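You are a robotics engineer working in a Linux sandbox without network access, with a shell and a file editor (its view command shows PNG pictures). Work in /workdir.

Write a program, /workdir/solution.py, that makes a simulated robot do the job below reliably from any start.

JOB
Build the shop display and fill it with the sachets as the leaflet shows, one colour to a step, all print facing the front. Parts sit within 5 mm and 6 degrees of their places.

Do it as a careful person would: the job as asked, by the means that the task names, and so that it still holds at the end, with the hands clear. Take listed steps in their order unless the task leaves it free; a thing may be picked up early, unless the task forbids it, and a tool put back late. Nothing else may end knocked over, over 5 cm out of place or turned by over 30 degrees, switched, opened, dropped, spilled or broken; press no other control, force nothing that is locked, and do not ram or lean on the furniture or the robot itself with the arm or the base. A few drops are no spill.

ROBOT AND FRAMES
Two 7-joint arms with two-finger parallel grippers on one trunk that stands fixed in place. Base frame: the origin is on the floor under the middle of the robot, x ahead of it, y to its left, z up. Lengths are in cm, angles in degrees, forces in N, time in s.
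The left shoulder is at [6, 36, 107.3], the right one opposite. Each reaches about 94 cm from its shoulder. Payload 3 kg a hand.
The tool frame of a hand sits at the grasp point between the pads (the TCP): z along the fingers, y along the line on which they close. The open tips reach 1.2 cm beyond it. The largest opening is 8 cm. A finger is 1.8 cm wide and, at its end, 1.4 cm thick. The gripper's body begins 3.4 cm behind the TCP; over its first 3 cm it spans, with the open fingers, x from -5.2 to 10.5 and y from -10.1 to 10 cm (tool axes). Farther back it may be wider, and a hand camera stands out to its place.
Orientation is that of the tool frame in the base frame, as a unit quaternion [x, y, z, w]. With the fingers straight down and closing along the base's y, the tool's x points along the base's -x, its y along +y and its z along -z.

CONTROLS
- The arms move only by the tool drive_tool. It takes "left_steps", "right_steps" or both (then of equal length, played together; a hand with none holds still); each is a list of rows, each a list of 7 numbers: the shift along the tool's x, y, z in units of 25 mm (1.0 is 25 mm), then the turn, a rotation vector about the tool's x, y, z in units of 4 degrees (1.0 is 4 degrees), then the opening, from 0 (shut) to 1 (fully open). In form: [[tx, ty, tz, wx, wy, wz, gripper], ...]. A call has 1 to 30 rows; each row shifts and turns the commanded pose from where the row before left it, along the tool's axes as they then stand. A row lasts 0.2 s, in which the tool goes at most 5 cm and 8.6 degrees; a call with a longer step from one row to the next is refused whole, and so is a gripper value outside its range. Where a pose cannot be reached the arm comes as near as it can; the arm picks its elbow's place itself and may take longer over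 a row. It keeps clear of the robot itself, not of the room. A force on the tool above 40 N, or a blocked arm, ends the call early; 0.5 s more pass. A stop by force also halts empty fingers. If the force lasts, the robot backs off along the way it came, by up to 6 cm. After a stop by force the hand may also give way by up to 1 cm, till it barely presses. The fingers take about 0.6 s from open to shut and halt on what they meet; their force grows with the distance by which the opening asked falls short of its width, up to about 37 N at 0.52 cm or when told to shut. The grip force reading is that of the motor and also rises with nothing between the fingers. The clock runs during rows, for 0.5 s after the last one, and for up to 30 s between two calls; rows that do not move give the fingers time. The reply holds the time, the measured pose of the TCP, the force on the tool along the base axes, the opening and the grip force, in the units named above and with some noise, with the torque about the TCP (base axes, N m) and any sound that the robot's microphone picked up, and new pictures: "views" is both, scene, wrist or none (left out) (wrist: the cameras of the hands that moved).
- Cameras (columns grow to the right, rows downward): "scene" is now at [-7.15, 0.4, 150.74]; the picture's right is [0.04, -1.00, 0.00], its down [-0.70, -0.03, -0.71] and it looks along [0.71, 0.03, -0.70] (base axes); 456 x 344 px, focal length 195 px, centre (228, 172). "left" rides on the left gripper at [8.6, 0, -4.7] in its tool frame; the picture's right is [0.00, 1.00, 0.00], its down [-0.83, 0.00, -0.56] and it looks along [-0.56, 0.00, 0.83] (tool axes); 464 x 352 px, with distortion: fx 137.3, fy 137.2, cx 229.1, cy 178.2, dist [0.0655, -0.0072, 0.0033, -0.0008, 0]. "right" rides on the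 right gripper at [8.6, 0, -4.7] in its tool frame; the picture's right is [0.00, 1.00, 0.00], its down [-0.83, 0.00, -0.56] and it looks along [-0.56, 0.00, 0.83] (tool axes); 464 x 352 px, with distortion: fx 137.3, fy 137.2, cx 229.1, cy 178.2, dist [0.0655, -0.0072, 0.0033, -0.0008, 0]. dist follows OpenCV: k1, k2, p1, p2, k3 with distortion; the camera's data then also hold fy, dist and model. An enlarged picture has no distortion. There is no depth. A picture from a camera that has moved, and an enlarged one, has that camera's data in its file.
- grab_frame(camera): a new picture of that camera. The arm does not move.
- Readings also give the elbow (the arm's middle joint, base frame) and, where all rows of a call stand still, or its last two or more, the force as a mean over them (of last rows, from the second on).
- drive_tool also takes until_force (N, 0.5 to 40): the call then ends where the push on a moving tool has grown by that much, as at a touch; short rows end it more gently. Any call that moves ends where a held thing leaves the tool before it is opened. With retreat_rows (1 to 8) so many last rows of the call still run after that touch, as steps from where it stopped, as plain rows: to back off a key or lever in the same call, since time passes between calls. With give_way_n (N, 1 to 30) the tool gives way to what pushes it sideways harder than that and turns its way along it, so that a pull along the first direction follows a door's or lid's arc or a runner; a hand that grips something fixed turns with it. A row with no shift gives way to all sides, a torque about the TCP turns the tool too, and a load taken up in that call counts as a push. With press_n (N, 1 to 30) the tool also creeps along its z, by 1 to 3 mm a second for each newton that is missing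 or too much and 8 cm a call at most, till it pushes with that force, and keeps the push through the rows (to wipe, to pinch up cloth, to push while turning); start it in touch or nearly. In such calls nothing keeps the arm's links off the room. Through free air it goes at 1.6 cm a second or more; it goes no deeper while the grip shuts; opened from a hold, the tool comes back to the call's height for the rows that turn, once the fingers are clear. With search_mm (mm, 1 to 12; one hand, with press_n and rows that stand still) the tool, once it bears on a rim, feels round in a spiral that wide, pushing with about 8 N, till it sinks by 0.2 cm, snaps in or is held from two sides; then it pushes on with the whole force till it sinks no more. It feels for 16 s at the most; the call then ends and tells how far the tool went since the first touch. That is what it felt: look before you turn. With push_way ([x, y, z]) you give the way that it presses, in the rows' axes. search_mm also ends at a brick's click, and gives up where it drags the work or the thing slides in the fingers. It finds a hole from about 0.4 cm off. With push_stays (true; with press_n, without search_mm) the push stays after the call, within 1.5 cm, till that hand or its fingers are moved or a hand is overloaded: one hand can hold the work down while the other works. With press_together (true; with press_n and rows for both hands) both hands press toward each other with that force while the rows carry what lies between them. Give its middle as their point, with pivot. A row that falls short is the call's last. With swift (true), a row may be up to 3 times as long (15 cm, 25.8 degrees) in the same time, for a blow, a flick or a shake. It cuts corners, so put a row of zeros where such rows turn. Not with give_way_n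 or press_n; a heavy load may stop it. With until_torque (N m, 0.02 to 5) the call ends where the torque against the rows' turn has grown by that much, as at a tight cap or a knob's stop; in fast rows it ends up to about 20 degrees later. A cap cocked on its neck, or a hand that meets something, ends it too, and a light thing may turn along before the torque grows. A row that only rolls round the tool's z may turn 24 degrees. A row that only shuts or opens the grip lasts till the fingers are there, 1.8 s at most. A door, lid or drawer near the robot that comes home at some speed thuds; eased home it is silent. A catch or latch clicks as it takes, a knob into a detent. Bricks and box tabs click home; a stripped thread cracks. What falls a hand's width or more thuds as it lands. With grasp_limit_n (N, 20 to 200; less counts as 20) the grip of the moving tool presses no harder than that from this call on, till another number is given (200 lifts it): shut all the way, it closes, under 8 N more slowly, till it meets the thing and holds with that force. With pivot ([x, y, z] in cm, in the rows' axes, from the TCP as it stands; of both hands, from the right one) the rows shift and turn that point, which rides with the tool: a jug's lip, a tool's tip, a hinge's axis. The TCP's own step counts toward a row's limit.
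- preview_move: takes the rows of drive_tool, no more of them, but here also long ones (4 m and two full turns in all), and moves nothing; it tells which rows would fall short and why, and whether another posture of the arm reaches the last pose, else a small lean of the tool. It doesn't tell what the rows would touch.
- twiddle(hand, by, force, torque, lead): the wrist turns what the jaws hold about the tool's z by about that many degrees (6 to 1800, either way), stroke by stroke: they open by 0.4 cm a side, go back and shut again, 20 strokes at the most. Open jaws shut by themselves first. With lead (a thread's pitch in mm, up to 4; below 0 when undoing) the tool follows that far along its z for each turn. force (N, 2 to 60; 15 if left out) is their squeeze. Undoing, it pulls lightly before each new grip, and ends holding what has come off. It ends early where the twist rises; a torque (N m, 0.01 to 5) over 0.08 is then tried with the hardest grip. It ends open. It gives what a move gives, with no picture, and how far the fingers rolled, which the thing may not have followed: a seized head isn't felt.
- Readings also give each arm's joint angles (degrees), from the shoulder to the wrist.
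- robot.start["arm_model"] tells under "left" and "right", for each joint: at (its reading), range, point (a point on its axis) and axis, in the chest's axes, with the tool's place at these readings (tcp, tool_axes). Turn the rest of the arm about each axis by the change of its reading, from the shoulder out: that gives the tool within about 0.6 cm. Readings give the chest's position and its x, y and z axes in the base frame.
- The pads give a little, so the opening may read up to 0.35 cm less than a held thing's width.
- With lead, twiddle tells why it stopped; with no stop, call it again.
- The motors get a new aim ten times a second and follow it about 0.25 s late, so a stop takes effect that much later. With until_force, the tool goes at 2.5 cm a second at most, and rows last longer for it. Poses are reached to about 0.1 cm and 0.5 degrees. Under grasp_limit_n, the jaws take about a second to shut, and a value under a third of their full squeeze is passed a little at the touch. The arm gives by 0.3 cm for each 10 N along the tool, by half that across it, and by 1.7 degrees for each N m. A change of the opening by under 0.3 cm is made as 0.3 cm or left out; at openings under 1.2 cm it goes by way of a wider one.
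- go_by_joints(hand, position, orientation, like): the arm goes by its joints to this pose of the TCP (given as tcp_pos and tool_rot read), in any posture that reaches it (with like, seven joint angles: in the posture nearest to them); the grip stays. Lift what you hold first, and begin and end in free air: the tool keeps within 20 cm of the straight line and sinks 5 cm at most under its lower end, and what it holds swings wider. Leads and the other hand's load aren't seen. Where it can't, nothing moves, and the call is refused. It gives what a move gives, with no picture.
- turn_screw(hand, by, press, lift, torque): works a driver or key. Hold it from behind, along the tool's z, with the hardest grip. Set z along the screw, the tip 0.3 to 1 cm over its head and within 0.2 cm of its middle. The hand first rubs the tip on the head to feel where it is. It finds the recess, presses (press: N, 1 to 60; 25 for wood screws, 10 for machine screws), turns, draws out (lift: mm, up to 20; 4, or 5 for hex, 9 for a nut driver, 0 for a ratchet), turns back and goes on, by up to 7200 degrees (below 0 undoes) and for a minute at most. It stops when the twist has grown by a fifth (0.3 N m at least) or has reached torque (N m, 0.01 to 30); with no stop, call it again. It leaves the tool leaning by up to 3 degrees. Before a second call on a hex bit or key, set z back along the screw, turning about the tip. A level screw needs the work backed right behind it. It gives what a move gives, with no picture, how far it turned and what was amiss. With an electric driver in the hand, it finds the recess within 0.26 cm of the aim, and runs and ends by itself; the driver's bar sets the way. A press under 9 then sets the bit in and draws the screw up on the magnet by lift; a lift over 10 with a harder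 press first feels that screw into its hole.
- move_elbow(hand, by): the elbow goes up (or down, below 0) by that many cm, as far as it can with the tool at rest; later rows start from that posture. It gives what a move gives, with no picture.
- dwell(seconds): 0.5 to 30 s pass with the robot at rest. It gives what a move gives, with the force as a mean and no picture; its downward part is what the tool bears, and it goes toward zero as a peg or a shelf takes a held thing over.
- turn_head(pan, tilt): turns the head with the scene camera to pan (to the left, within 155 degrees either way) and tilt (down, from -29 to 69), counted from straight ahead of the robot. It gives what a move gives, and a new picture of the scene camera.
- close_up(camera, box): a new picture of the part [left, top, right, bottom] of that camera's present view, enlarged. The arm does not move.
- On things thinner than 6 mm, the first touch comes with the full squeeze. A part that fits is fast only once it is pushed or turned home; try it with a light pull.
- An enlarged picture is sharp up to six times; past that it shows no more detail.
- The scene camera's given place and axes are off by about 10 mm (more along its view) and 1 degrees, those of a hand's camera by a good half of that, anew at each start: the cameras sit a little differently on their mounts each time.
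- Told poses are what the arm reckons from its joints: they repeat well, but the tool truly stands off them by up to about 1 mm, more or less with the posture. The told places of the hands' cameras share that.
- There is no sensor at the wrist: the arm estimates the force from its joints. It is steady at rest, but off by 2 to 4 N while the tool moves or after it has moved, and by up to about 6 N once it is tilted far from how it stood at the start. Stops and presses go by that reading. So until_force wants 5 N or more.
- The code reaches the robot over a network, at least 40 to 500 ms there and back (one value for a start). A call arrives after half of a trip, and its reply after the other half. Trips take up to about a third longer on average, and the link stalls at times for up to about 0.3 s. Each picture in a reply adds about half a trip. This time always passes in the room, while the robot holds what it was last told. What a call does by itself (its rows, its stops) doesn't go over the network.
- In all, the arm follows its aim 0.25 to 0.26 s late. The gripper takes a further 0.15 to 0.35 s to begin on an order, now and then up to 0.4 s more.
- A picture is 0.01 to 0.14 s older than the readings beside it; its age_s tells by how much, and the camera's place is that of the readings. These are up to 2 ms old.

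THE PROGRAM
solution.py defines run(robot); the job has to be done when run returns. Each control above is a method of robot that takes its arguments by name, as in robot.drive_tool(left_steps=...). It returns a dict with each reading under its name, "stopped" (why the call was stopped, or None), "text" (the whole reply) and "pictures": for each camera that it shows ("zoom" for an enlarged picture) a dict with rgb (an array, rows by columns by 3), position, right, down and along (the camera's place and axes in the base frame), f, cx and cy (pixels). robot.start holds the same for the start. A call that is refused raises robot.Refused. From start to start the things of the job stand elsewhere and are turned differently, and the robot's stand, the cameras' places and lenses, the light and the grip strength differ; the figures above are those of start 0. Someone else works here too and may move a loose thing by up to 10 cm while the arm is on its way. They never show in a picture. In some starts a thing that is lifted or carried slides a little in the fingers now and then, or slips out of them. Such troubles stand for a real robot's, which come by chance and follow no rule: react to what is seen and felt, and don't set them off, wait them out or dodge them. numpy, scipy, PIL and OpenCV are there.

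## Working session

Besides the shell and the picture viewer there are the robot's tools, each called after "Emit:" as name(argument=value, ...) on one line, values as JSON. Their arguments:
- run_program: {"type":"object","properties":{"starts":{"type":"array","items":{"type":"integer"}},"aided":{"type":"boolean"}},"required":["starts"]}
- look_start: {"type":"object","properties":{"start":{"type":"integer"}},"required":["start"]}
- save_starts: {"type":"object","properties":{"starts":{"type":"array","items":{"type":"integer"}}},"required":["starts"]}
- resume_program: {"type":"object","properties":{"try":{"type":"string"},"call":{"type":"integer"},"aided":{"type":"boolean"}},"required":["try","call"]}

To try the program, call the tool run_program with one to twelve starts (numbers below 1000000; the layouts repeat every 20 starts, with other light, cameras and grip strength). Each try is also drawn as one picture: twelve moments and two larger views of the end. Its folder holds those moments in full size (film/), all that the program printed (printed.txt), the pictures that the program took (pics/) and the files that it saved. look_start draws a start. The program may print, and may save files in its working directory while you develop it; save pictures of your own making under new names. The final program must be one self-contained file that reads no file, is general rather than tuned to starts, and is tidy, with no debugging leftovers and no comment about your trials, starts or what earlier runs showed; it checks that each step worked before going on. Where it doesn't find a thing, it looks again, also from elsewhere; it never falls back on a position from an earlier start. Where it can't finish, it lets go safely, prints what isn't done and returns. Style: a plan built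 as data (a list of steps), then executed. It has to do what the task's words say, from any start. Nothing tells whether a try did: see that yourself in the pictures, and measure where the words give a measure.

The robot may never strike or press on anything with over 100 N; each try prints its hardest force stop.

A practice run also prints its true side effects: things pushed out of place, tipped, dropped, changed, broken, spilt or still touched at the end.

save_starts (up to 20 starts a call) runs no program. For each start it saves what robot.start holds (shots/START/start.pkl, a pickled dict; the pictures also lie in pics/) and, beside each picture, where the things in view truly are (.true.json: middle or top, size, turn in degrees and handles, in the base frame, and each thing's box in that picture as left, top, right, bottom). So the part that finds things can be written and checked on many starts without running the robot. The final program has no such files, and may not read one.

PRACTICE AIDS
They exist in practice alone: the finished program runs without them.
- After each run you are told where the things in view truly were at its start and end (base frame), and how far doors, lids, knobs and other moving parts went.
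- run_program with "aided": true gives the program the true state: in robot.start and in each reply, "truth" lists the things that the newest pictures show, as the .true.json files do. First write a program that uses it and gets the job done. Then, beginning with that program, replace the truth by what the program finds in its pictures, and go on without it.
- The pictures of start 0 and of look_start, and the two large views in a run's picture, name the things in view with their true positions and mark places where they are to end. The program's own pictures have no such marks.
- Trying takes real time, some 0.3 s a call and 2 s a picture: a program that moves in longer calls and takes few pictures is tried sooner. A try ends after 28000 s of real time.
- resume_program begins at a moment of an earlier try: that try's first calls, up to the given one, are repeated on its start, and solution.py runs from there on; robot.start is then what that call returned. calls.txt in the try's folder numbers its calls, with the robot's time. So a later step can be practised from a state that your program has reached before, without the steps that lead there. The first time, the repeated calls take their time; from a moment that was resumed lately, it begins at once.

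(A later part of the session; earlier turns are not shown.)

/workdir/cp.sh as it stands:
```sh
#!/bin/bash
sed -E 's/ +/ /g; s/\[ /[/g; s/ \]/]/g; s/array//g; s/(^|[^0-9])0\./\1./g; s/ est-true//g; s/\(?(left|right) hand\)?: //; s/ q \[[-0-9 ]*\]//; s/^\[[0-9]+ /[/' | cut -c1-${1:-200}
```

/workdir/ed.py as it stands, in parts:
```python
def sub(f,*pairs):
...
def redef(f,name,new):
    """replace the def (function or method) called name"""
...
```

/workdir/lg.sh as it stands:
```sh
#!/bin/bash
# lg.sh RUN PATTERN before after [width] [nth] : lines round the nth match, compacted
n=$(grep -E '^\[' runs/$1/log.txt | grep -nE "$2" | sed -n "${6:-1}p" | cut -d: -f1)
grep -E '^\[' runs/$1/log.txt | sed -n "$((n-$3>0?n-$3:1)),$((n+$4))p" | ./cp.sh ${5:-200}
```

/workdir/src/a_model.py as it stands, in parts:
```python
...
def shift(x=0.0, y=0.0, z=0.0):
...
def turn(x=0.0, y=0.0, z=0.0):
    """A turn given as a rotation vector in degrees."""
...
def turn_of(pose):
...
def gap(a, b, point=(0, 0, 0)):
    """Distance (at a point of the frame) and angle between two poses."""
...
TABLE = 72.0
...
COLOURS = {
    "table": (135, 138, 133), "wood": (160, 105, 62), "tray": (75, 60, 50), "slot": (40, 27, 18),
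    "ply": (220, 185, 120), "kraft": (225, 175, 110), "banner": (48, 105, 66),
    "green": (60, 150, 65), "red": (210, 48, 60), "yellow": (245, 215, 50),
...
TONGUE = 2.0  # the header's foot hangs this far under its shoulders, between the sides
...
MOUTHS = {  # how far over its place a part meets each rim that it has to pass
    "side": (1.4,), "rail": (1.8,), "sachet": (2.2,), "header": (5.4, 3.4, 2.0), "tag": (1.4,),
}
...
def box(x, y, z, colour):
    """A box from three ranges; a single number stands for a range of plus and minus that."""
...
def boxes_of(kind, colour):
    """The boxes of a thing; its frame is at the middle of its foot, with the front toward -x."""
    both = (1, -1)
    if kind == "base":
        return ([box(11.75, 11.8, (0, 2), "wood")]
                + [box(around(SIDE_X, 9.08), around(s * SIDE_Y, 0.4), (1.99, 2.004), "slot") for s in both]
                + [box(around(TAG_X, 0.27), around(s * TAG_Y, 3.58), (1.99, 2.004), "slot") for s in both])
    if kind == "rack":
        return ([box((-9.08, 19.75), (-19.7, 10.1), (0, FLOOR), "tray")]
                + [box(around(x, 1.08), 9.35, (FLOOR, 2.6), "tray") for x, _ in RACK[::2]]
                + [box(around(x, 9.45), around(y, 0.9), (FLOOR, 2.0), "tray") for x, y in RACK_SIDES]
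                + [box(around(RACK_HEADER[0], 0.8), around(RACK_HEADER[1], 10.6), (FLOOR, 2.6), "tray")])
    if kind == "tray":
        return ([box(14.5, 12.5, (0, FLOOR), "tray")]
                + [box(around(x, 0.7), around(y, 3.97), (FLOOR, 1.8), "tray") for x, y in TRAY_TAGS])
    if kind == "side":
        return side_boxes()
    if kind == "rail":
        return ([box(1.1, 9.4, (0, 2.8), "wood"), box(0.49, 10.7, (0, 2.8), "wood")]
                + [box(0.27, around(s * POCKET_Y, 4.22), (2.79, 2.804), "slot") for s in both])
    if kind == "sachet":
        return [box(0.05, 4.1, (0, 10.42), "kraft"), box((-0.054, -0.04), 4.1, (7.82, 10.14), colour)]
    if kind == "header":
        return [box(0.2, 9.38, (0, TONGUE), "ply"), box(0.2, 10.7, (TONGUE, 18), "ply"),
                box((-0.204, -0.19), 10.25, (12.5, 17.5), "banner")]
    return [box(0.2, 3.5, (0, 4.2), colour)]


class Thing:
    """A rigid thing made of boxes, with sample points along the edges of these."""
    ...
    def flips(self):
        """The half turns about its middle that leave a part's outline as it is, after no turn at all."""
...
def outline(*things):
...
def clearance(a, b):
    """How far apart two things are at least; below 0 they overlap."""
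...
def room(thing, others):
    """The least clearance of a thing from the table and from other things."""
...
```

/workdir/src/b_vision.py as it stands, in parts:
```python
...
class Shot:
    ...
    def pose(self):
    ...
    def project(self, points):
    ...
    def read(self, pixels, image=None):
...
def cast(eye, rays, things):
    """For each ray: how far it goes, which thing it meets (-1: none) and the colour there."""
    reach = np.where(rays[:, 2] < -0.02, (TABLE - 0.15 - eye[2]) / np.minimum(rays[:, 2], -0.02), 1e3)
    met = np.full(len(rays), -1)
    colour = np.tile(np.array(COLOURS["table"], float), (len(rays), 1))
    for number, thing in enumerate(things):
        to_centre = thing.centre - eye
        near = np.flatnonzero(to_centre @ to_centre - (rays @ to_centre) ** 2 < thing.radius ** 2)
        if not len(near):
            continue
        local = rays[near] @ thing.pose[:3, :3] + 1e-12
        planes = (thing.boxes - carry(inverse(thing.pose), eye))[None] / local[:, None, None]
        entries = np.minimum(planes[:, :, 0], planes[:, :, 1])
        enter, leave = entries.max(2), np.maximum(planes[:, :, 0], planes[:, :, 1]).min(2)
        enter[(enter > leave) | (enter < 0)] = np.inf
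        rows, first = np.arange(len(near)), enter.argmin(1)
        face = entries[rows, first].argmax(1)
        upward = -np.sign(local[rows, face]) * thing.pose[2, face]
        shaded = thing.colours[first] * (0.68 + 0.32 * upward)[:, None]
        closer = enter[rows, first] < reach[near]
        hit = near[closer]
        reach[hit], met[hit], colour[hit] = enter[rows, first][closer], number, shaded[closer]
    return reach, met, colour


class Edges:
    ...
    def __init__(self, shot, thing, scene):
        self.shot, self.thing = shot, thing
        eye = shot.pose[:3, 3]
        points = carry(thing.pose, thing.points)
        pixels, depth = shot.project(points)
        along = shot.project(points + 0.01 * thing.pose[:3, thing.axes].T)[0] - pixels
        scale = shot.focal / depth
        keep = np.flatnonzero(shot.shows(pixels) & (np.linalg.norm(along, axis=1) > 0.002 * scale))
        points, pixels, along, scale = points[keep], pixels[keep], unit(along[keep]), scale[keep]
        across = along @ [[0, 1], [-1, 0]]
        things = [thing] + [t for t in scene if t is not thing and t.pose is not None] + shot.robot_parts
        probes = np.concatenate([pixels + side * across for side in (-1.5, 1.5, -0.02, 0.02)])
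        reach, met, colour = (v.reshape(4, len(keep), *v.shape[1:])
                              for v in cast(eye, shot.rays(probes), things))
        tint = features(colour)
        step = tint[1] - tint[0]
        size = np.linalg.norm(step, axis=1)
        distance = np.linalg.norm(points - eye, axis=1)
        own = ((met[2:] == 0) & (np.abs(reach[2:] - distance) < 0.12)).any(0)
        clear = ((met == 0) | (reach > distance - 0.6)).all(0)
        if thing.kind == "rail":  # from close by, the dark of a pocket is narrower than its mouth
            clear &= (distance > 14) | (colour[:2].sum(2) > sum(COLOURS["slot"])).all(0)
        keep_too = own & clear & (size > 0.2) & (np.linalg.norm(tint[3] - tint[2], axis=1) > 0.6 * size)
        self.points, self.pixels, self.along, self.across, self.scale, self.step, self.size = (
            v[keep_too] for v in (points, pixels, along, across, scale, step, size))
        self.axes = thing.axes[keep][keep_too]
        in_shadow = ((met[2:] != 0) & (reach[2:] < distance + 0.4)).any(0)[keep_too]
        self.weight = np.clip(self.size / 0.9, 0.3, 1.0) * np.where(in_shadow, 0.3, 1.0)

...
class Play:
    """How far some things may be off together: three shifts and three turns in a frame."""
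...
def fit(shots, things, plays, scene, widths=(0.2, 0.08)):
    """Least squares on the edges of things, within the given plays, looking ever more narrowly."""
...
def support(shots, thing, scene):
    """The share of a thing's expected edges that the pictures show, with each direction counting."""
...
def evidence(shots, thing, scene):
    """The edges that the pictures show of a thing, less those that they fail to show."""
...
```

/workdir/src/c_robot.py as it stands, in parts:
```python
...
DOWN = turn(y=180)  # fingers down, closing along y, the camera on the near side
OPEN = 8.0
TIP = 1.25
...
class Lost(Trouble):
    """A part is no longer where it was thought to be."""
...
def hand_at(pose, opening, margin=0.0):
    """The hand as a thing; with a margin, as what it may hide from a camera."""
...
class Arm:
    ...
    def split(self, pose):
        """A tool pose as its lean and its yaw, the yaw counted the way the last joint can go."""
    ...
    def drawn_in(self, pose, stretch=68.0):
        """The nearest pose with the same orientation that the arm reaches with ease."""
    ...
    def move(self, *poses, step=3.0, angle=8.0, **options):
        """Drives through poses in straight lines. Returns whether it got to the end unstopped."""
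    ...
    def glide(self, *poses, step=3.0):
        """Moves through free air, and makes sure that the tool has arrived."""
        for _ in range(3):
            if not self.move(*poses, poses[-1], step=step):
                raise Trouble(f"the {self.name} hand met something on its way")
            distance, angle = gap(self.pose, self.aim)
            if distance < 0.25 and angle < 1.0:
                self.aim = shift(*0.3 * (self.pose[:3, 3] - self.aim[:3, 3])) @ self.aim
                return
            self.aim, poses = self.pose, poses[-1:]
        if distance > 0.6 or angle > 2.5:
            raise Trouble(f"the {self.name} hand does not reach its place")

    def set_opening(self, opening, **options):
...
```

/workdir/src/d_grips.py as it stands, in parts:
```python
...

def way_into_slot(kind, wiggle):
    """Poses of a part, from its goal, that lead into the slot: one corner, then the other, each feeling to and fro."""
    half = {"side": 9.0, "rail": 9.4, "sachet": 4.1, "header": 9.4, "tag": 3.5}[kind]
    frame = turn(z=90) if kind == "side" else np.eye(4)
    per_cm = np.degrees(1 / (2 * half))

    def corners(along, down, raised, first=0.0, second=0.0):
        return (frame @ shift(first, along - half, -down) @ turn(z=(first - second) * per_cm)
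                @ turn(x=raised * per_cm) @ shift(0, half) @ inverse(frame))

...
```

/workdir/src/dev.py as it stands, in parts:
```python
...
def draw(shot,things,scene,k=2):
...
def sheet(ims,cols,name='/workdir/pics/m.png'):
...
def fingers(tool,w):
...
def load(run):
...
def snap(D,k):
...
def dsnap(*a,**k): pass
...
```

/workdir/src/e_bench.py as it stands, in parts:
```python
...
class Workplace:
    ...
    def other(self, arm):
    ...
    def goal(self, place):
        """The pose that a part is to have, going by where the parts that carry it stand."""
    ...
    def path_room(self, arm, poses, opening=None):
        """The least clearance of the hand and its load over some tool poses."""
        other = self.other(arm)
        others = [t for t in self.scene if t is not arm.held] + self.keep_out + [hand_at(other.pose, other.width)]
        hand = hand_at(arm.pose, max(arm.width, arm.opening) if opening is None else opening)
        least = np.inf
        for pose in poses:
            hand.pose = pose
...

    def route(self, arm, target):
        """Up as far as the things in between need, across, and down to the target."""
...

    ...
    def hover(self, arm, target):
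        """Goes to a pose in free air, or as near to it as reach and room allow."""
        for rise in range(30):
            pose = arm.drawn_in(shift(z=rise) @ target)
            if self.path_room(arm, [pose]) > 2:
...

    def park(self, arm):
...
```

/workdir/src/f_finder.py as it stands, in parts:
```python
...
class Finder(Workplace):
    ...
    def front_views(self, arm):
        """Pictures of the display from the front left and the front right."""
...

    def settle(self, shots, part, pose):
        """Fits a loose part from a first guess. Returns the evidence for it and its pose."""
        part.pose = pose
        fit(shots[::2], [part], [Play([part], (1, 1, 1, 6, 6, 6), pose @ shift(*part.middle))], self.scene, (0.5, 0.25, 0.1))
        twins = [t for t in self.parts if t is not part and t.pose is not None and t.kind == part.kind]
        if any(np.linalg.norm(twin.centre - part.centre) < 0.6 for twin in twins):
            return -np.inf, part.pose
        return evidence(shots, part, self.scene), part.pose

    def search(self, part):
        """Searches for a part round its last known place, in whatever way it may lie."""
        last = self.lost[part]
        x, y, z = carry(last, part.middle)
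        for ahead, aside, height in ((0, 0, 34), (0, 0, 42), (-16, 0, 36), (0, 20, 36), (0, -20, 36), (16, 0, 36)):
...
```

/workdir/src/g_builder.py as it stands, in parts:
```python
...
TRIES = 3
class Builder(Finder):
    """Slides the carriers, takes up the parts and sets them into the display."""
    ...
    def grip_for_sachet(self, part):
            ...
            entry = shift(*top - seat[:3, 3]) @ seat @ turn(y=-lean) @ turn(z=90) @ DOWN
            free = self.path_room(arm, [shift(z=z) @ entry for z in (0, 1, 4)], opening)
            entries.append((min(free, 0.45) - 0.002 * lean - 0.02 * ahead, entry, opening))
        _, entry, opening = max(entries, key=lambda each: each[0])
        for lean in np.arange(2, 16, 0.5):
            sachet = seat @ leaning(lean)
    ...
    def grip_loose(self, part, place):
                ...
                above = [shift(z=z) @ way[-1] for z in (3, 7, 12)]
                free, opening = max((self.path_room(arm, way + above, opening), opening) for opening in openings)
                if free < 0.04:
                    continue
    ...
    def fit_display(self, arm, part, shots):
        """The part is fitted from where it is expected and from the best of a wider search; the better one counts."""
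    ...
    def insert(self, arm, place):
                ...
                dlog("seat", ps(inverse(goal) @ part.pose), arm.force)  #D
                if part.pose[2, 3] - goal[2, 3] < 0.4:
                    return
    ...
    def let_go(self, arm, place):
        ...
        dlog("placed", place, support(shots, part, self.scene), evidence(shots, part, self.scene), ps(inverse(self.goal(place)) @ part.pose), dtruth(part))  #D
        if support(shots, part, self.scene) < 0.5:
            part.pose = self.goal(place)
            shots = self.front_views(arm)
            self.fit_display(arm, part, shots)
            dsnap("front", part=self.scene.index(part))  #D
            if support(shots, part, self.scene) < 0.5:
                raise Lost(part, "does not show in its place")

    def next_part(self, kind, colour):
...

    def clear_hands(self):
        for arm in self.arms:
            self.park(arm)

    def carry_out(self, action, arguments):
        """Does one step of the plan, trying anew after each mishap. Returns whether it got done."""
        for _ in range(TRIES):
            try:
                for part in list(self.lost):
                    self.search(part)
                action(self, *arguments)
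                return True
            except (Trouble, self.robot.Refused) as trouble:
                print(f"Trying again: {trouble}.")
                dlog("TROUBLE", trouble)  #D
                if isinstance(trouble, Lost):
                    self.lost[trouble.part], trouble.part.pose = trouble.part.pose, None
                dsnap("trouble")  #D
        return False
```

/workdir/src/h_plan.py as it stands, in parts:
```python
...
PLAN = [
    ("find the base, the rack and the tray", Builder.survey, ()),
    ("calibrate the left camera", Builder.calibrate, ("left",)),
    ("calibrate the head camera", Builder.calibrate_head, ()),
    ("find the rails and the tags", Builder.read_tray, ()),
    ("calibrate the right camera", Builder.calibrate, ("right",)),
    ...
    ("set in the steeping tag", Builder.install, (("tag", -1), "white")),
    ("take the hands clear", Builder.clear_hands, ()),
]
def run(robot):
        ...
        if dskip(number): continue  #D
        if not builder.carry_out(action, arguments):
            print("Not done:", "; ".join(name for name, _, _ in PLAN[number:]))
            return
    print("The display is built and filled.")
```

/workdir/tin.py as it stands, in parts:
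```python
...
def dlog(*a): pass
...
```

```bash
cd /workdir && cat tin.py; OMP_NUM_THREADS=1 python3 t1.py 018_start13 | sed 's/np.float64//g' | head -5; grep -E "handover|inspect|grip rail|search|seat |entry" runs/018_start13/log.txt | ./cp.sh 170 | head -34
```

```text
exec(open('/workdir/src/dev.py').read())
import re,multiprocessing as mp
cv2.setNumThreads(1)
def dlog(*a): pass
def one(r):
    D=load(r); seen=set(); out=[]; rng=np.random.default_rng(1)
    for l in open(f'runs/{r}/log.txt'):
        m=re.match(r'\[\d+ c\d+ s(\d+)\] inhand \[([^\]]*)\]',l)
        if not m: continue
        k=int(m[1]); s=D['snaps'][k]
        if s['step'] in seen: continue
        seen.add(s['step']); c=np.array(m[2].split(),float); row=[]
        for pert in (np.eye(4),shift(rng.normal()*.15,0,-.5)@turn(y=rng.choice([-4,4]))):
            j=restore(D,k); a=[a for a in j.arms if a.held][0]; p=a.held; shots=snap(D,k)[0][-2:]
            tr=[t for t in s['truth'] if p.kind in t['name'] and np.linalg.norm(p.centre-t['centre'])<2]; tb=[t for t in s['truth'] if 'base' in t['name']]
            if not tr or not tb: break
            for sh in shots: sh.slack=np.eye(4); sh.robot_parts=[hand_at(x.pose,x.width,.25) for x in j.arms]+[q for q in sh.robot_parts if len(q.boxes)==1]
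            a.in_hand=pert@inverse(shift(*c[:3])@turn(*c[3:]))@a.in_hand; a.stands_at(a.pose)
            j.follow(shots[:1],j.base); j.fit_display(a,p,shots)
            row.append(np.r_[p.centre-tr[0]['centre']-(j.base.centre-tb[0]['centre']),np.degrees(np.arccos(p.pose[2,2]))-tr[0]['tilt'],support(shots,p,j.scene)])
        if row: out.append((r[9:],k,p.kind,row))
    return out
o=sum(mp.Pool(2).map(one,sys.argv[1:]),[])
for kind in ('side','rail','sachet'):
    R=np.array([x[3] for x in o if x[2]==kind]); print(kind,len(R),'mean',R[:,0].mean(0),'sd',R[:,0].std(0),'pert mean',R[:,1].mean(0),'sd',R[:,1].std(0))
for x in o:
    if (np.abs(np.array(x[3])[:,:4])>(.3,.3,.3,1.8)).any(): print(*x[:3],*x[3])
018_start13 (0, -1) [(56, 0, (0.0))] 79
018_start13 (0, 1) [(52, 0, (-0.03))] 79
018_start13 (1, -1) [(64, 1, (0.14))] 79
018_start13 (1, 1) [(60, 1, (-0.16)), (64, 0, (-0.0))] 79
018_start13 (2, 1) [(68, 2, (-0.26))] 79
[c38 s9] search rail 201.06 .9 [69.7 44.7 72.95 -67.89 64.61 73.92] <rail [-.17 .09 -.04] yaw -178.0 tilt 90>
[c82 s21] entry side 0 True .74 [-.04 -.01 .01] [3.3 -.5 1.5]
[c83 s21] seat [.06 .03 -.13 .14 .01 -.02] [2.1 -.8 1.1]
[c99 s25] entry side 0 True .73 [-.07 . -.02] [.2 .4 1.5]
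[c100 s25] seat [.01 .02 .04 -.05 .28 -.38] [2.4 -2.1 6.5]
[c106 s27] grip rail left .34 (0, 0, 1.35, .53, .81) [. . 2.7 127.28 127.28 .] .0 3.8
[c118 s29] entry rail 0 True 1.13 [.02 . .04] [.8 -.3 .2]
[c119 s29] seat [.04 .02 -. .45 -.1 .02] [3.8 -2.5 3.4]
[c125 s31] grip rail left .35 (0, 0, 1.35, .57, .82) [. . 2.7 127.28 127.28 .] .0 3.8
[c136 s33] entry rail 0 True 1.16 [.02 -.01 .01] [1.3 -1.2 -.4]
[c137 s33] seat [.01 -.07 . .4 .22 -.04] [-.4 -.3 4.9]
[c143 s35] grip rail left .36 (0, 0, 1.35, .56, .84) [. . 2.7 127.28 127.28 .] .0 3.8
[c154 s37] entry rail 0 True 1.07 [.05 .03 -.05] [.5 -3.1 -.5]
[c155 s37] seat [.05 -.11 .02 .28 .15 .06] [. -1.2 5.1]
[c161 s39] grip rail left .38 (0, 0, 1.35, .8, .87) [. . 2.7 127.28 127.28 .] .0 3.8
[c172 s41] entry rail 0 True 1.12 [.01 .03 -.01] [.6 -2. -1.]
[c173 s41] seat [.08 -.01 .07 .21 -.09 -.11] [-.4 -1. 5.3]
[c179 s43] grip rail left 3.43 (1, 0, .9, .4, .41) [1.45 -. 1.4 69.28 -69.28 -69.28] 4.67 3.6
[c191 s44] inspect rail [23.83 22.23 22.23 23.83] [1.32 -.19 1.4 69.51 -68.93 -68.93] <rail [.18 .02 .1] yaw 150.0 tilt 94>
[c194 s45] inspect rail [76.26 72.59 72.59 76.26] [1.38 .03 1.4 69.49 -68.96 -68.96] <rail [.12 .04 -.] yaw -10.0 tilt 94>
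[c197 s46] handover rail True [. -7.5 2.7 127.28 -127.28 .] [53.16 .63 103.74 114.62 40.26 -86.75] 76.61 84.21
[c217 s48] entry rail 0 True 1.11 [.02 -.02 .01] [. -.2 .6]
[c218 s48] seat [.06 .09 .03 .66 . .03] [-1.2 -.7 5.4]
[c234 s52] entry green sachet 0 True 1.48 [-.02 .03 -.02] [.2 .6 1.5]
[c235 s52] seat [.07 .06 .13 .25 -.09 .23] [-.7 -3.2 10.2]
[c252 s56] entry green sachet 0 True 1.54 [.02 .09 -.01] [.2 . .4]
[c253 s56] seat [.11 .04 .02 .23 -.41 .3] [-.7 .7 5.7]
[c270 s60] entry red sachet 0 True 1.53 [.07 .02 -.08] [1. -.8 2.3]
[c271 s60] seat [.03 .02 -. .51 -.33 .44] [. .1 4.2]
[c288 s64] entry red sachet 0 True 1.49 [.06 .03 -.04] [.6 .8 3.7]
[c289 s64] seat [.12 .06 .05 .47 -.34 -.] [.5 1.4 4.6]
[c306 s68] entry yellow sachet 0 True 1.5 [.05 .04 -.05] [-.8 -.1 1.4]
[c307 s68] seat [.04 -. -.03 .31 -.33 .31] [.5 -.8 5.1]
```

```bash
cd /workdir && python3 - <<'E'
s=open('tin.py').read()
s=s.replace("a.in_hand=pert@inverse(shift(*c[:3])@turn(*c[3:]))@a.in_hand;","E=inverse(shift(*c[:3])@turn(*c[3:])); a.in_hand=pert@(E@a.in_hand if r<'018' else a.in_hand@E);")
s=s.replace("for kind in ('side','rail','sachet'):","for kind in sorted({x[2] for x in o}):")
open('tin.py','w').write(s)
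E
R="017_start1 017_start8 017_start4 017_start14 017_start13 017_start18 018_start18 018_start13"
time OMP_NUM_THREADS=1 python3 tin.py $R | ./cp.sh 200 > /tmp/a.txt; head -3 /tmp/a.txt; wc -l /tmp/a.txt
cat > e1.py <<'E'
exec(open('ed.py').read())
sub('a_model.py','"wood": (160, 105, 62), "tray": (75, 60, 50)','"wood": (124, 88, 61), "tray": (68, 54, 45)',
'"ply": (220, 185, 120), "kraft": (225, 175, 110)','"ply": (162, 135, 91), "kraft": (203, 158, 98)',
'(0, TONGUE), "ply"), box(0.2, 10.7, (TONGUE, 18), "ply")','(0, TONGUE), "kraft"), box(0.2, 10.7, (TONGUE, 18), "kraft")')
sub('b_vision.py','(0.68 + 0.32 * upward)','(0.64 + 0.36 * upward)')
E
python3 e1.py;  OMP_NUM_THREADS=1 python3 tin.py $R | ./cp.sh 200
```

```text
rail 32 mean [-.03 .05 .04 .23 .8] sd [.05 .08 .06 .59 .08] pert mean [-.03 .04 .09 .45 .78] sd [.05 .1 .12 .68 .11]
sachet 41 mean [-.04 .01 .04 .54 .86] sd [.05 .1 .06 .37 .08] pert mean [-.04 .02 .11 .86 .85] sd [.05 .13 .1 .78 .09]
side 15 mean [-.01 .02 -.11 .47 .6] sd [.1 .04 .17 .86 .08] pert mean [-.01 .01 -.17 .52 .59] sd [.1 .04 .23 .64 .1]
19 /tmp/a.txt
rail 32 mean [-.03 .05 .05 .3 .83] sd [.05 .08 .08 .58 .07] pert mean [-.04 .04 .09 .38 .82] sd [.05 .09 .09 .69 .08]
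sachet 41 mean [-.04 .03 .04 .58 .88] sd [.05 .1 .07 .42 .05] pert mean [-.04 .02 .1 1.15 .86] sd [.05 .14 .11 .96 .06]
side 15 mean [-.04 .02 -.08 .28 .58] sd [.1 .04 .11 .57 .06] pert mean [-.04 .02 -.01 .51 .55] sd [.11 .04 .2 .86 .09]
1 50 sachet [-.05 -.2 .11 .27 .79] [-.07 .1 .19 2.84 .62]
1 62 sachet [-.07 -.12 -.06 .17 .9] [-.06 -.33 .32 3.11 .83]
1 70 sachet [-.05 -.08 -.01 .39 .89] [-.06 -.02 .06 2.12 .85]
8 20 side [.01 -.03 -.05 1.2 .57] [-.09 -.04 .13 2.59 .49]
8 53 sachet [-.06 .1 .01 1.19 .91] [-.06 .17 .14 2.14 .85]
4 54 sachet [.08 .01 .03 .4 .8] [.09 -.2 .39 3.86 .69]
4 58 sachet [.1 -.25 .09 -.14 .89] [.11 -.41 .4 1.98 .84]
14 73 sachet [-.05 -. .09 .6 .8] [-.05 .03 .19 2.38 .84]
18 18 side [-.1 .09 -.06 .18 .52] [. .09 .55 1.89 .34]
18 43 rail [-.12 .08 .2 .62 .71] [-.12 .08 .41 1.77 .78]
18 61 sachet [-.09 -. -.03 .39 .89] [-.09 -.31 .29 3.98 .85]
13 20 side [.09 .03 -.38 .45 .65] [.09 .03 -.38 .47 .65]
real	2m6.456s
user	4m6.694s
sys	0m0.316s
```

```bash
cd /workdir && cat > crop.py <<'E'
"""crop.py cols size RUN:snap:shot[:r]... : overlay of the snap's part, cropped round it"""
exec(open('/workdir/src/dev.py').read())
ims=[]; N=int(sys.argv[2]); DD={}
for a in sys.argv[3:]:
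    r,k,i,*raw=a.split(':'); D=DD.get(r) or DD.setdefault(r,load(r)); shots,scene=snap(D,int(k)); s=shots[int(i)]; sn=D['snaps'][int(k)]
    p=scene[sn['part'] if 'part' in sn else [v[2] for v in sn['arms'].values() if v[2] is not None][0]]
    px=np.clip(s.project(outline(p))[0],0,s.rgb.shape[1::-1]); c=(px.min(0)+px.max(0))/2; k=N/(np.ptp(px,axis=0).max()*1.15)
    ims.append(cv2.getRectSubPix(draw(s,[] if raw else [p],scene,k),(N,N),tuple(map(float,c*k))))
sheet(ims,int(sys.argv[1]))
E
OMP_NUM_THREADS=1 python3 crop.py 3 500 017_start13:20:-2 018_start13:20:-2 018_start13:24:-2 018_start13:51:-2 018_start13:63:-2 018_start13:63:-1
```

```text
(no output)
```

View /workdir/pics/m.png

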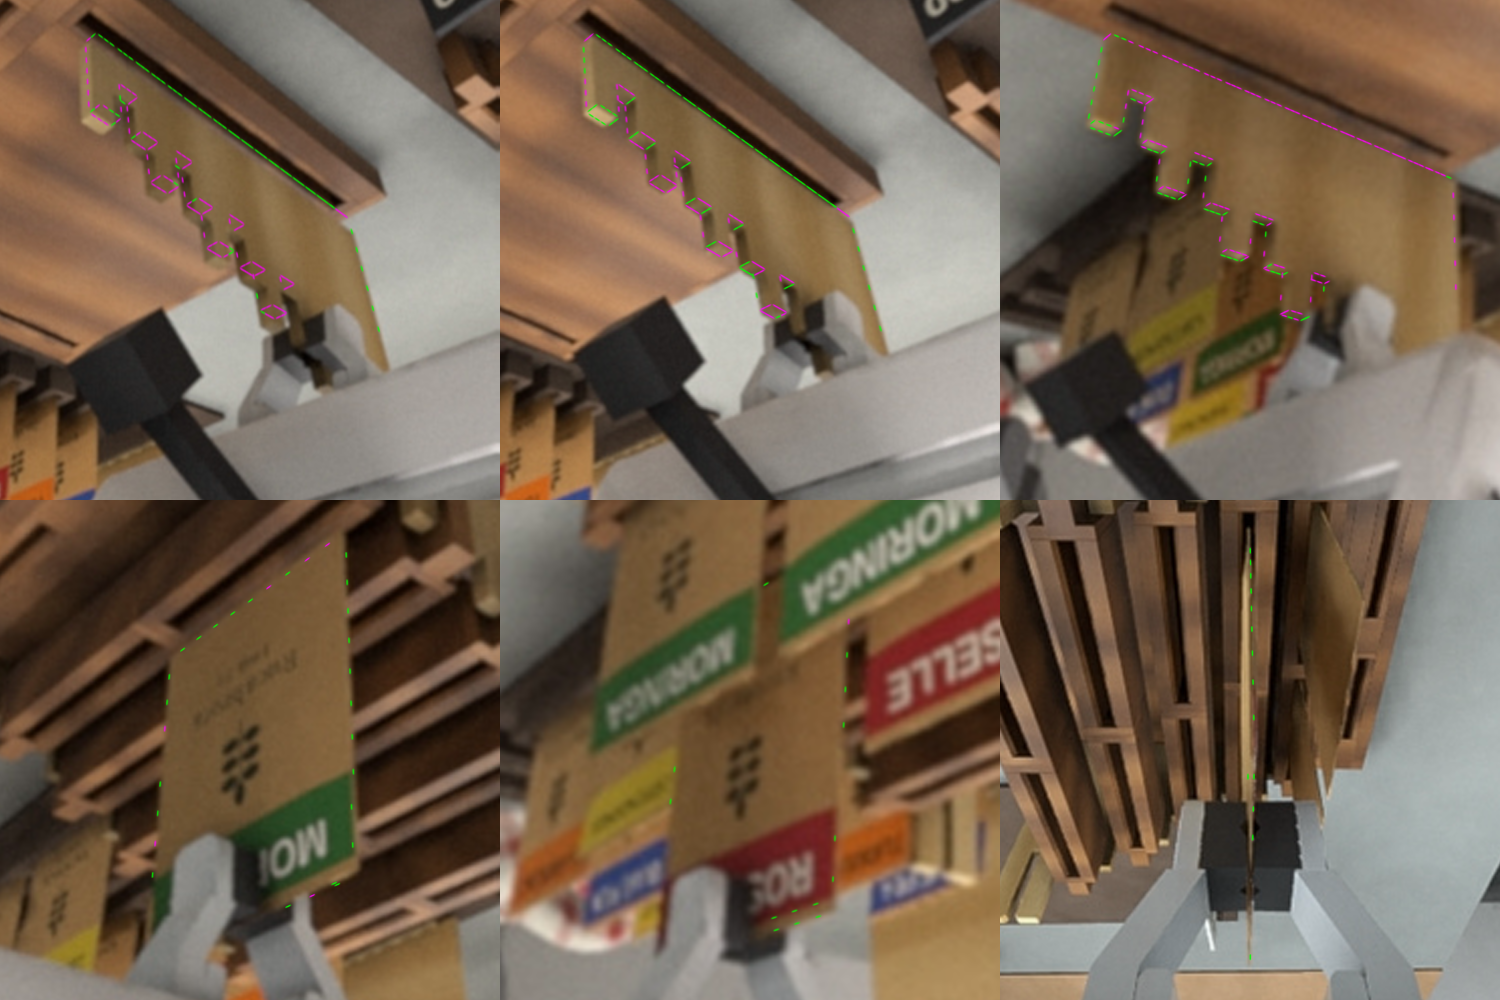

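```bash
cd /workdir && cat > e1.py <<'E'
exec(open('ed.py').read())
s=open('src/a_model.py').read()
s=s.replace('(1.99, 2.004)','around(2)').replace('(2.79, 2.804)','around(2.8)').replace('(-0.054, -0.04)','around(-0.05)').replace('(-0.204, -0.19)','around(-0.2)')
open('src/a_model.py','w').write(s)
redef('a_model.py','around','''
def around(middle, half=0.0005):
    """A range; by default only as thick as a print."""
    return middle - half, middle + half
''')
sub('b_vision.py','(-1.5, 1.5, -0.02, 0.02)','(-1.5, 1.5, -0.04, 0.04)')
E
python3 e1.py; R="017_start1 017_start8 017_start4 017_start14 017_start13 017_start18 018_start18 018_start13"; OMP_NUM_THREADS=1 python3 tin.py $R | ./cp.sh 200
```

```text
rail 32 mean [-.06 .05 -.02 .21 .86] sd [.07 .11 .11 .63 .06] pert mean [-.06 .05 -. .27 .86] sd [.07 .1 .14 .78 .05]
sachet 41 mean [-.03 .03 .03 .56 .9] sd [.05 .09 .05 .41 .03] pert mean [-.03 .01 .04 .84 .9] sd [.05 .12 .05 .77 .04]
side 15 mean [-.02 .02 -.06 .26 .57] sd [.09 .04 .1 .52 .06] pert mean [-.03 .02 .01 .48 .55] sd [.1 .04 .19 .63 .09]
8 63 sachet [-.02 -.05 .04 .94 .93] [-.03 -.1 .09 2.11 .92]
4 54 sachet [.1 -.06 -.02 1.02 .84] [.12 -.35 .18 3.53 .8]
18 18 side [-.08 .09 -.05 .13 .5] [-. .09 .56 1.95 .34]
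18 43 rail [-.18 .1 .28 1.14 .71] [-.19 .09 .62 2.97 .75]
18 61 sachet [-.07 -.07 .03 .7 .93] [-.08 -.22 .16 3.31 .92]
13 20 side [.1 .04 -.34 .35 .64] [.1 .04 -.34 .36 .64]
```

```bash
cd /workdir && cat > t4.py <<'E'
exec(open('/workdir/src/dev.py').read())
for r in sys.argv[1:]:
    D=load(r); out=[]; last=None
    for k,s in enumerate(D['snaps']):
        if s['tag']!='look' or s['step']==last: continue
        T=[t['tilt'] for t in s['truth'] if 'sachet' in t['name'] and abs(t['centre'][2]-77.8)<.2]
        if T: out.append(f"{s['step']}:"+''.join(map(str,sorted(T)))); last=s['step']
    print(r,*out)
E
OMP_NUM_THREADS=1 python3 t4.py 017_start1 017_start8 017_start4 017_start14 017_start18 018_start13; grep -h "sachet grip" runs/017*/log.txt | awk '{printf "%s/%s/%s ",$6,$7,$8}' | sed 's/0\././g' | fold -w 200
```

```text
017_start1 7:33333333 8:33333333 9:33333333 10:33333333 11:33333333 12:33333333 13:33333333 14:33333333 15:3333333 16:333333 17:33333 18:5555 19:555 20:55 21:5
017_start8 7:33333333 8:33333333 9:33333333 10:33333333 11:33333333 12:33333333 13:33333333 14:33333333 15:3333333 16:333333 17:33333 18:4556 19:456 20:56 21:6
017_start4 7:33333333 8:33333333 9:33333333 10:33333333 11:33333333 12:33333333 13:33333333 14:33333333 15:3333333 16:333333 17:33333
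017_start14 7:33333333 8:33333333 9:33333333 10:33333333 11:33333333 12:33333333 13:33333333 14:33333333 15:3333333 16:333333 17:33333 18:4445 19:445 20:55 21:6
017_start18 7:33333333 8:33333333 9:33333333 10:33333333 11:33333333 12:33333333 13:33333333 14:33333333 15:3333333 16:333333 17:33333 18:6666 19:666 20:66 21:6
018_start13 7:33333333 8:33333333 9:33333333 10:33333333 11:33333333 12:33333333 13:33333333 14:33333333 15:3333333 16:333333 17:33333 18:1556 19:155
.45/2.0/1.9 .45/2.0/1.9 .45/2.0/1.9 .42/2.0/1.9 .45/2.0/1.9 .45/2.0/1.9 .36/15.0/3.6 .4/13.0/3.6 .45/2.0/1.9 .45/2.0/1.9 .45/2.0/1.9 .45/2.0/1.9 .1/15.0/1.9 .42/13.0/1.9 .45/2.0/1.9 .45/2.0/1.9 .45/2.
0/1.9 .45/2.0/1.9 .45/2.0/1.9 .45/2.0/1.9 .45/2.0/1.9 .45/2.0/1.9 .45/2.0/1.9 .45/2.0/1.9 .45/2.0/1.9 .45/2.0/1.9 .4/13.0/3.6 .4/13.0/3.6 .45/2.0/1.9 .45/2.0/1.9 .45/2.0/1.9 .45/2.0/1.9 .14/19.0/1.9 .
36/19.0/1.9 .45/2.0/1.9 .45/2.0/1.9 .45/2.0/1.9 .45/2.0/1.9 .45/2.0/1.9 .45/2.0/1.9 .45/2.0/1.9 .45/2.0/1.9 .45/2.0/1.9 .45/2.0/1.9 .45/2.0/1.9 .45/2.0/1.9 .35/15.0/3.6 .36/13.0/3.6 .45/2.0/1.9 .45/2.
0/1.9 .43/2.0/1.9 .45/2.0/1.9 .26/15.0/1.9 .42/13.0/1.9 .45/2.0/1.9 .45/2.0/1.9 .45/2.0/1.9 .45/2.0/1.9 .45/2.0/1.9 .45/2.0/1.9 .45/2.0/1.9 .45/2.0/1.9 .45/2.0/1.9 .41/2.0/1.9 .45/2.0/1.9 .45/2.0/1.9 
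.38/13.0/3.6 .4/13.0/3.6 .45/2.0/1.9 .45/2.0/1.9 .45/2.0/1.9 .45/2.0/1.9 .45/2.0/1.9 .45/2.0/1.9 .34/15.0/3.6 .35/13.0/3.6 .45/2.0/1.9 .45/2.0/1.9 .45/2.0/1.9 .45/2.0/1.9 .26/17.0/1.9 .25/22.0/1.9 .45
/2.0/1.9 .45/2.0/1.9 .45/2.0/1.9 .45/2.0/1.9 .45/2.0/1.9 .45/2.0/1.9 
```

```bash
cd /workdir && grep -h "sachet grip" runs/01[78]*/log.txt | awk '$9>2{printf "%s ",$9}'; echo; cat > t4.py <<'E'
exec(open('/workdir/src/dev.py').read())
for r in sys.argv[1:]:
    D=load(r); print(r,[(s['step'],round(float(turn_of(inverse(s['things'][1][2])@s['things'][20][2])[1]),1)) for s in D['snaps'] if s['tag']=='step' and s['step'] in(6,15,17,18,22)])
E
OMP_NUM_THREADS=1 python3 t4.py 017_start1 017_start8 017_start18 018_start13; ./lg.sh 018_start13 "STEP 17" 0 11
```

```text
10.5 10.5 8.5 7.0 10.5 10.5 10.0 9.0 10.5 10.5 8.0 6.5 10.0 10.0 10.5 10.5 10.0 10.5 10.5 10.0 
017_start1 [(6, 0.2), (15, -1.1), (17, -0.6), (18, -0.3), (22, 2.5)]
017_start8 [(6, 0.6), (15, -0.4), (17, -0.6), (18, -0.5), (22, -0.5)]
017_start18 [(6, 0.2), (15, -0.9), (17, -0.5), (18, -0.4), (22, 2.7)]
018_start13 [(6, 0.2), (15, -0.3), (17, -0.5), (18, 0.2)]
[c277 s61] STEP 17 set in the right red sachet
[c277 s62] sachet grip .35 15.0 3.6 10.5
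[c278 s62] mv r [75.65 -26.54 87.03] err [.01 -.06 .08] .3 F [-.3 -1.5 2.] w 3.58
[c279 s62] follow rack [.73] [-.01 -.02 . . . .18] 
[c279 s62] look red sachet True 1.0 16.74 <sachet [.12 -.14 -.] yaw -90.0 tilt 3>
[c279 s63] sachet grip .4 13.0 3.6 10.0
[c280 s63] mv r [75.57 -26.54 87.02] err [.02 -.03 .15] .4 F [.2 -.8 2.5] w 3.58
[c281 s63] mv r [75.74 -26.59 82.46] err [-.03 .05 .12] .5 F [-.5 -.2 .8] w 3.58
[c282 s63] mv r [75.74 -26.59 82.46] err [.06 .02 .2] .3 F [.2 . 3.8] w .14
[c283 s63] mv r [75.25 -26.59 85.22] err [.05 -.05 .05] .4 F [2.2 -.4 1.4] w .14
[c284 s63] mv r [57.72 -1.44 90.48] err [-.12 -.07 .07] .4 F [.1 .2 1.] w .14
[c286 s63] follow base [.87] [-.05 .24 . . . .26] <base [.16 -.11 .] yaw -94.0 tilt 0>
```

```bash
cd /workdir && cat > e1.py <<'E'
exec(open('ed.py').read())
sub('c_robot.py','''            self.aim, poses = self.pose, poses[-1:]
''','''            self.aim, poses = self.pose, poses[-1:]
            if distance > 2:
                break
''')
sub('e_bench.py','''        for rise in range(30):
''','''        other = self.other(arm)
        if not other.held and clearance(hand_at(arm.drawn_in(target), OPEN), hand_at(other.pose, OPEN)) < 2:
            self.park(other)
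        for rise in range(30):
''','''    def route(self''','''    def jaw_room(self, part, pose, opening):
        """How far all other parts are from being between the fingers."""
        jaws = Thing("obstacle", pose, boxes=[box(0.9, opening / 2, (-3.4, TIP), "robot")])
        return room(jaws, [other for other in self.parts if other is not part])

    def route(self''')
sub('d_grips.py','''def way_into_slot(kind, wiggle):''','''def by_corner(kind, along, down, raised, first=0.0, second=0.0):
    """A part's pose from where its first lower corner is, how much higher the second, and how far each is across."""
    half = {"side": 9.0, "rail": 9.4, "sachet": 4.1, "header": 9.4, "tag": 3.5}[kind]
    frame = turn(z=90) if kind == "side" else np.eye(4)
    per_cm = np.degrees(1 / (2 * half))
    return (frame @ shift(first, along - half, -down) @ turn(z=(first - second) * per_cm)
            @ turn(x=raised * per_cm) @ shift(0, half) @ inverse(frame))


def way_into_slot(kind, wiggle):''')
redef('d_grips.py','way_into_slot','''
def way_into_slot(kind, wiggle):
    """Poses of a part, from its goal, that lead into the slot: one corner, then the other, each feeling to and fro."""
    feel, back = [wiggle, -wiggle] if wiggle else [], -0.1 - wiggle / 2
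    way = ([(0.25, -0.3, 0.7), (0.25, 0.15, 0.7)] + [(0.25, 0.2, 0.7, each) for each in feel]
           + [(0.25, 0.4, 0.7), (back, 0.4, 0.7), (back, 0.45, 0.3)] + [(back, 0.45, 0.2, 0, each) for each in feel]
           + [(-0.1, 0.45, 0), (0, 0.7, 0)])
    return [shift(z=mouth) @ by_corner(kind, *each) for mouth in MOUTHS[kind] for each in way]
''')
redef('f_finder.py','settle','''
    def settle(self, shots, part, pose):
        """Fits a loose part from a first guess. Returns the evidence that is not owed to a twin, and the pose."""
        part.pose = pose
        fit(shots[::2], [part], [Play([part], (1, 1, 1, 6, 6, 6), pose @ shift(*part.middle))], self.scene, (0.5, 0.25, 0.1))
        others = [thing for thing in self.scene if thing is not part and thing.pose is not None]
        twins = [other for other in others if other.kind == part.kind and clearance(other, part) < 1]
        if any(gap(twin.pose, part.pose @ flip)[0] < 0.7 and gap(twin.pose, part.pose @ flip)[1] < 16
               for twin in twins for flip in part.flips()):
            return -np.inf, part.pose
        owed = sum(evidence(shots, twin, others) - evidence(shots, twin, self.scene) for twin in twins)
        return evidence(shots, part, self.scene) - max(owed, 0), part.pose
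''')
sub('g_builder.py',
'''            free = self.path_room(arm, [shift(z=z) @ entry for z in (0, 1, 4)], opening)
''','''            free = min(self.path_room(arm, [shift(z=z) @ entry for z in (0, 1, 4)], opening),
                       self.jaw_room(part, entry, opening))
''',
'for lean in np.arange(2, 16, 0.5):','for lean in np.arange(2, 7, 0.5):',
'''                free, opening = max((self.path_room(arm, way + above, opening), opening) for opening in openings)
''','''                free, opening = max((min(self.path_room(arm, way + above, each), self.jaw_room(part, pose, each)), each)
                                    for each in openings)
''',
'goal[2, 3] < 0.4:','goal[2, 3] < 0.22 + wiggle / 2:',
'''        if support(shots, part, self.scene) < 0.5:
            part.pose = self.goal(place)
            shots = self.front_views(arm)
            self.fit_display(arm, part, shots)
            dsnap("front", part=self.scene.index(part))  #D
            if support(shots, part, self.scene) < 0.5:
                raise Lost(part, "does not show in its place")
''','''        if not self.shows_seated(shots, part):
            part.pose = self.goal(place)
            shots = self.front_views(arm)
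            self.fit_display(arm, part, shots)
            dsnap("front", part=self.scene.index(part))  #D
            if not self.shows_seated(shots, part):
                raise Lost(part, "does not show in its place")

    def shows_seated(self, shots, part):
        """Whether the pictures show a part as fitted, and not rather with one end up on the rim of its slot."""
        seated, rim = part.pose, MOUTHS[part.kind][-1]
        ratings = [evidence(shots, part, self.scene)]
        for cocked in (by_corner(part.kind, 0.15, 0, rim), by_corner(part.kind, -0.15, -rim, -rim)):
            part.pose = seated @ cocked
            fit(shots, [part], [Play([part], (0.2, 0.2, 0.1, 0.5, 0.5, 0.5))], self.scene, (0.3, 0.1))
            ratings.append(evidence(shots, part, self.scene) - 3)
        part.pose = seated
        dlog("seated?", np.array(ratings))  #D
        return np.argmax(ratings) == 0 and support(shots, part, self.scene) > 0.5
''')
redef('g_builder.py','clear_hands','''
    def clear_hands(self):
        """Parks the empty hands, the higher one first."""
        for arm in sorted(self.arms, key=lambda arm: -arm.pose[2, 3]):
            if not arm.held:
                self.park(arm)

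    def put_down(self):
        """Sets whatever a hand still holds on the bare table in front."""
        for arm in (arm for arm in self.arms if arm.held):
            self.hover(arm, shift(45, 22 * arm.side, TABLE + 3) @ turn(z=-90 * arm.side) @ DOWN)
            arm.move(shift(z=-room(arm.held, []) - 0.3) @ arm.aim, step=0.4, until_force=8)
            arm.held = None
            arm.set_opening(OPEN)
            arm.move(shift(z=8) @ arm.aim)
        self.clear_hands()
''')
redef('g_builder.py','carry_out','''
    def carry_out(self, action, arguments):
        """Does one step of the plan, trying anew after each mishap. Returns whether it got done."""
        for attempt in range(TRIES):
            try:
                if attempt:
                    self.clear_hands()
                for part in list(self.lost):
                    self.search(part)
                action(self, *arguments)
                return True
            except (Trouble, self.robot.Refused) as trouble:
                print(f"Setback: {trouble}.")
                dlog("TROUBLE", trouble)  #D
                if isinstance(trouble, Lost):
                    self.lost[trouble.part], trouble.part.pose = trouble.part.pose, None
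                dsnap("trouble")  #D
        return False
''')
sub('h_plan.py','''            print("Not done:", "; ".join(name for name, _, _ in PLAN[number:]))
''','''            builder.lost.clear()
            builder.carry_out(Builder.put_down, ())
            print("Not done:", PLAN[number][0]); return  #D
            print("Not done:", "; ".join(name for name, _, _ in PLAN[number:]))
''')
E
python3 e1.py && python3 build.py dev
```

```text
1843 lines
```

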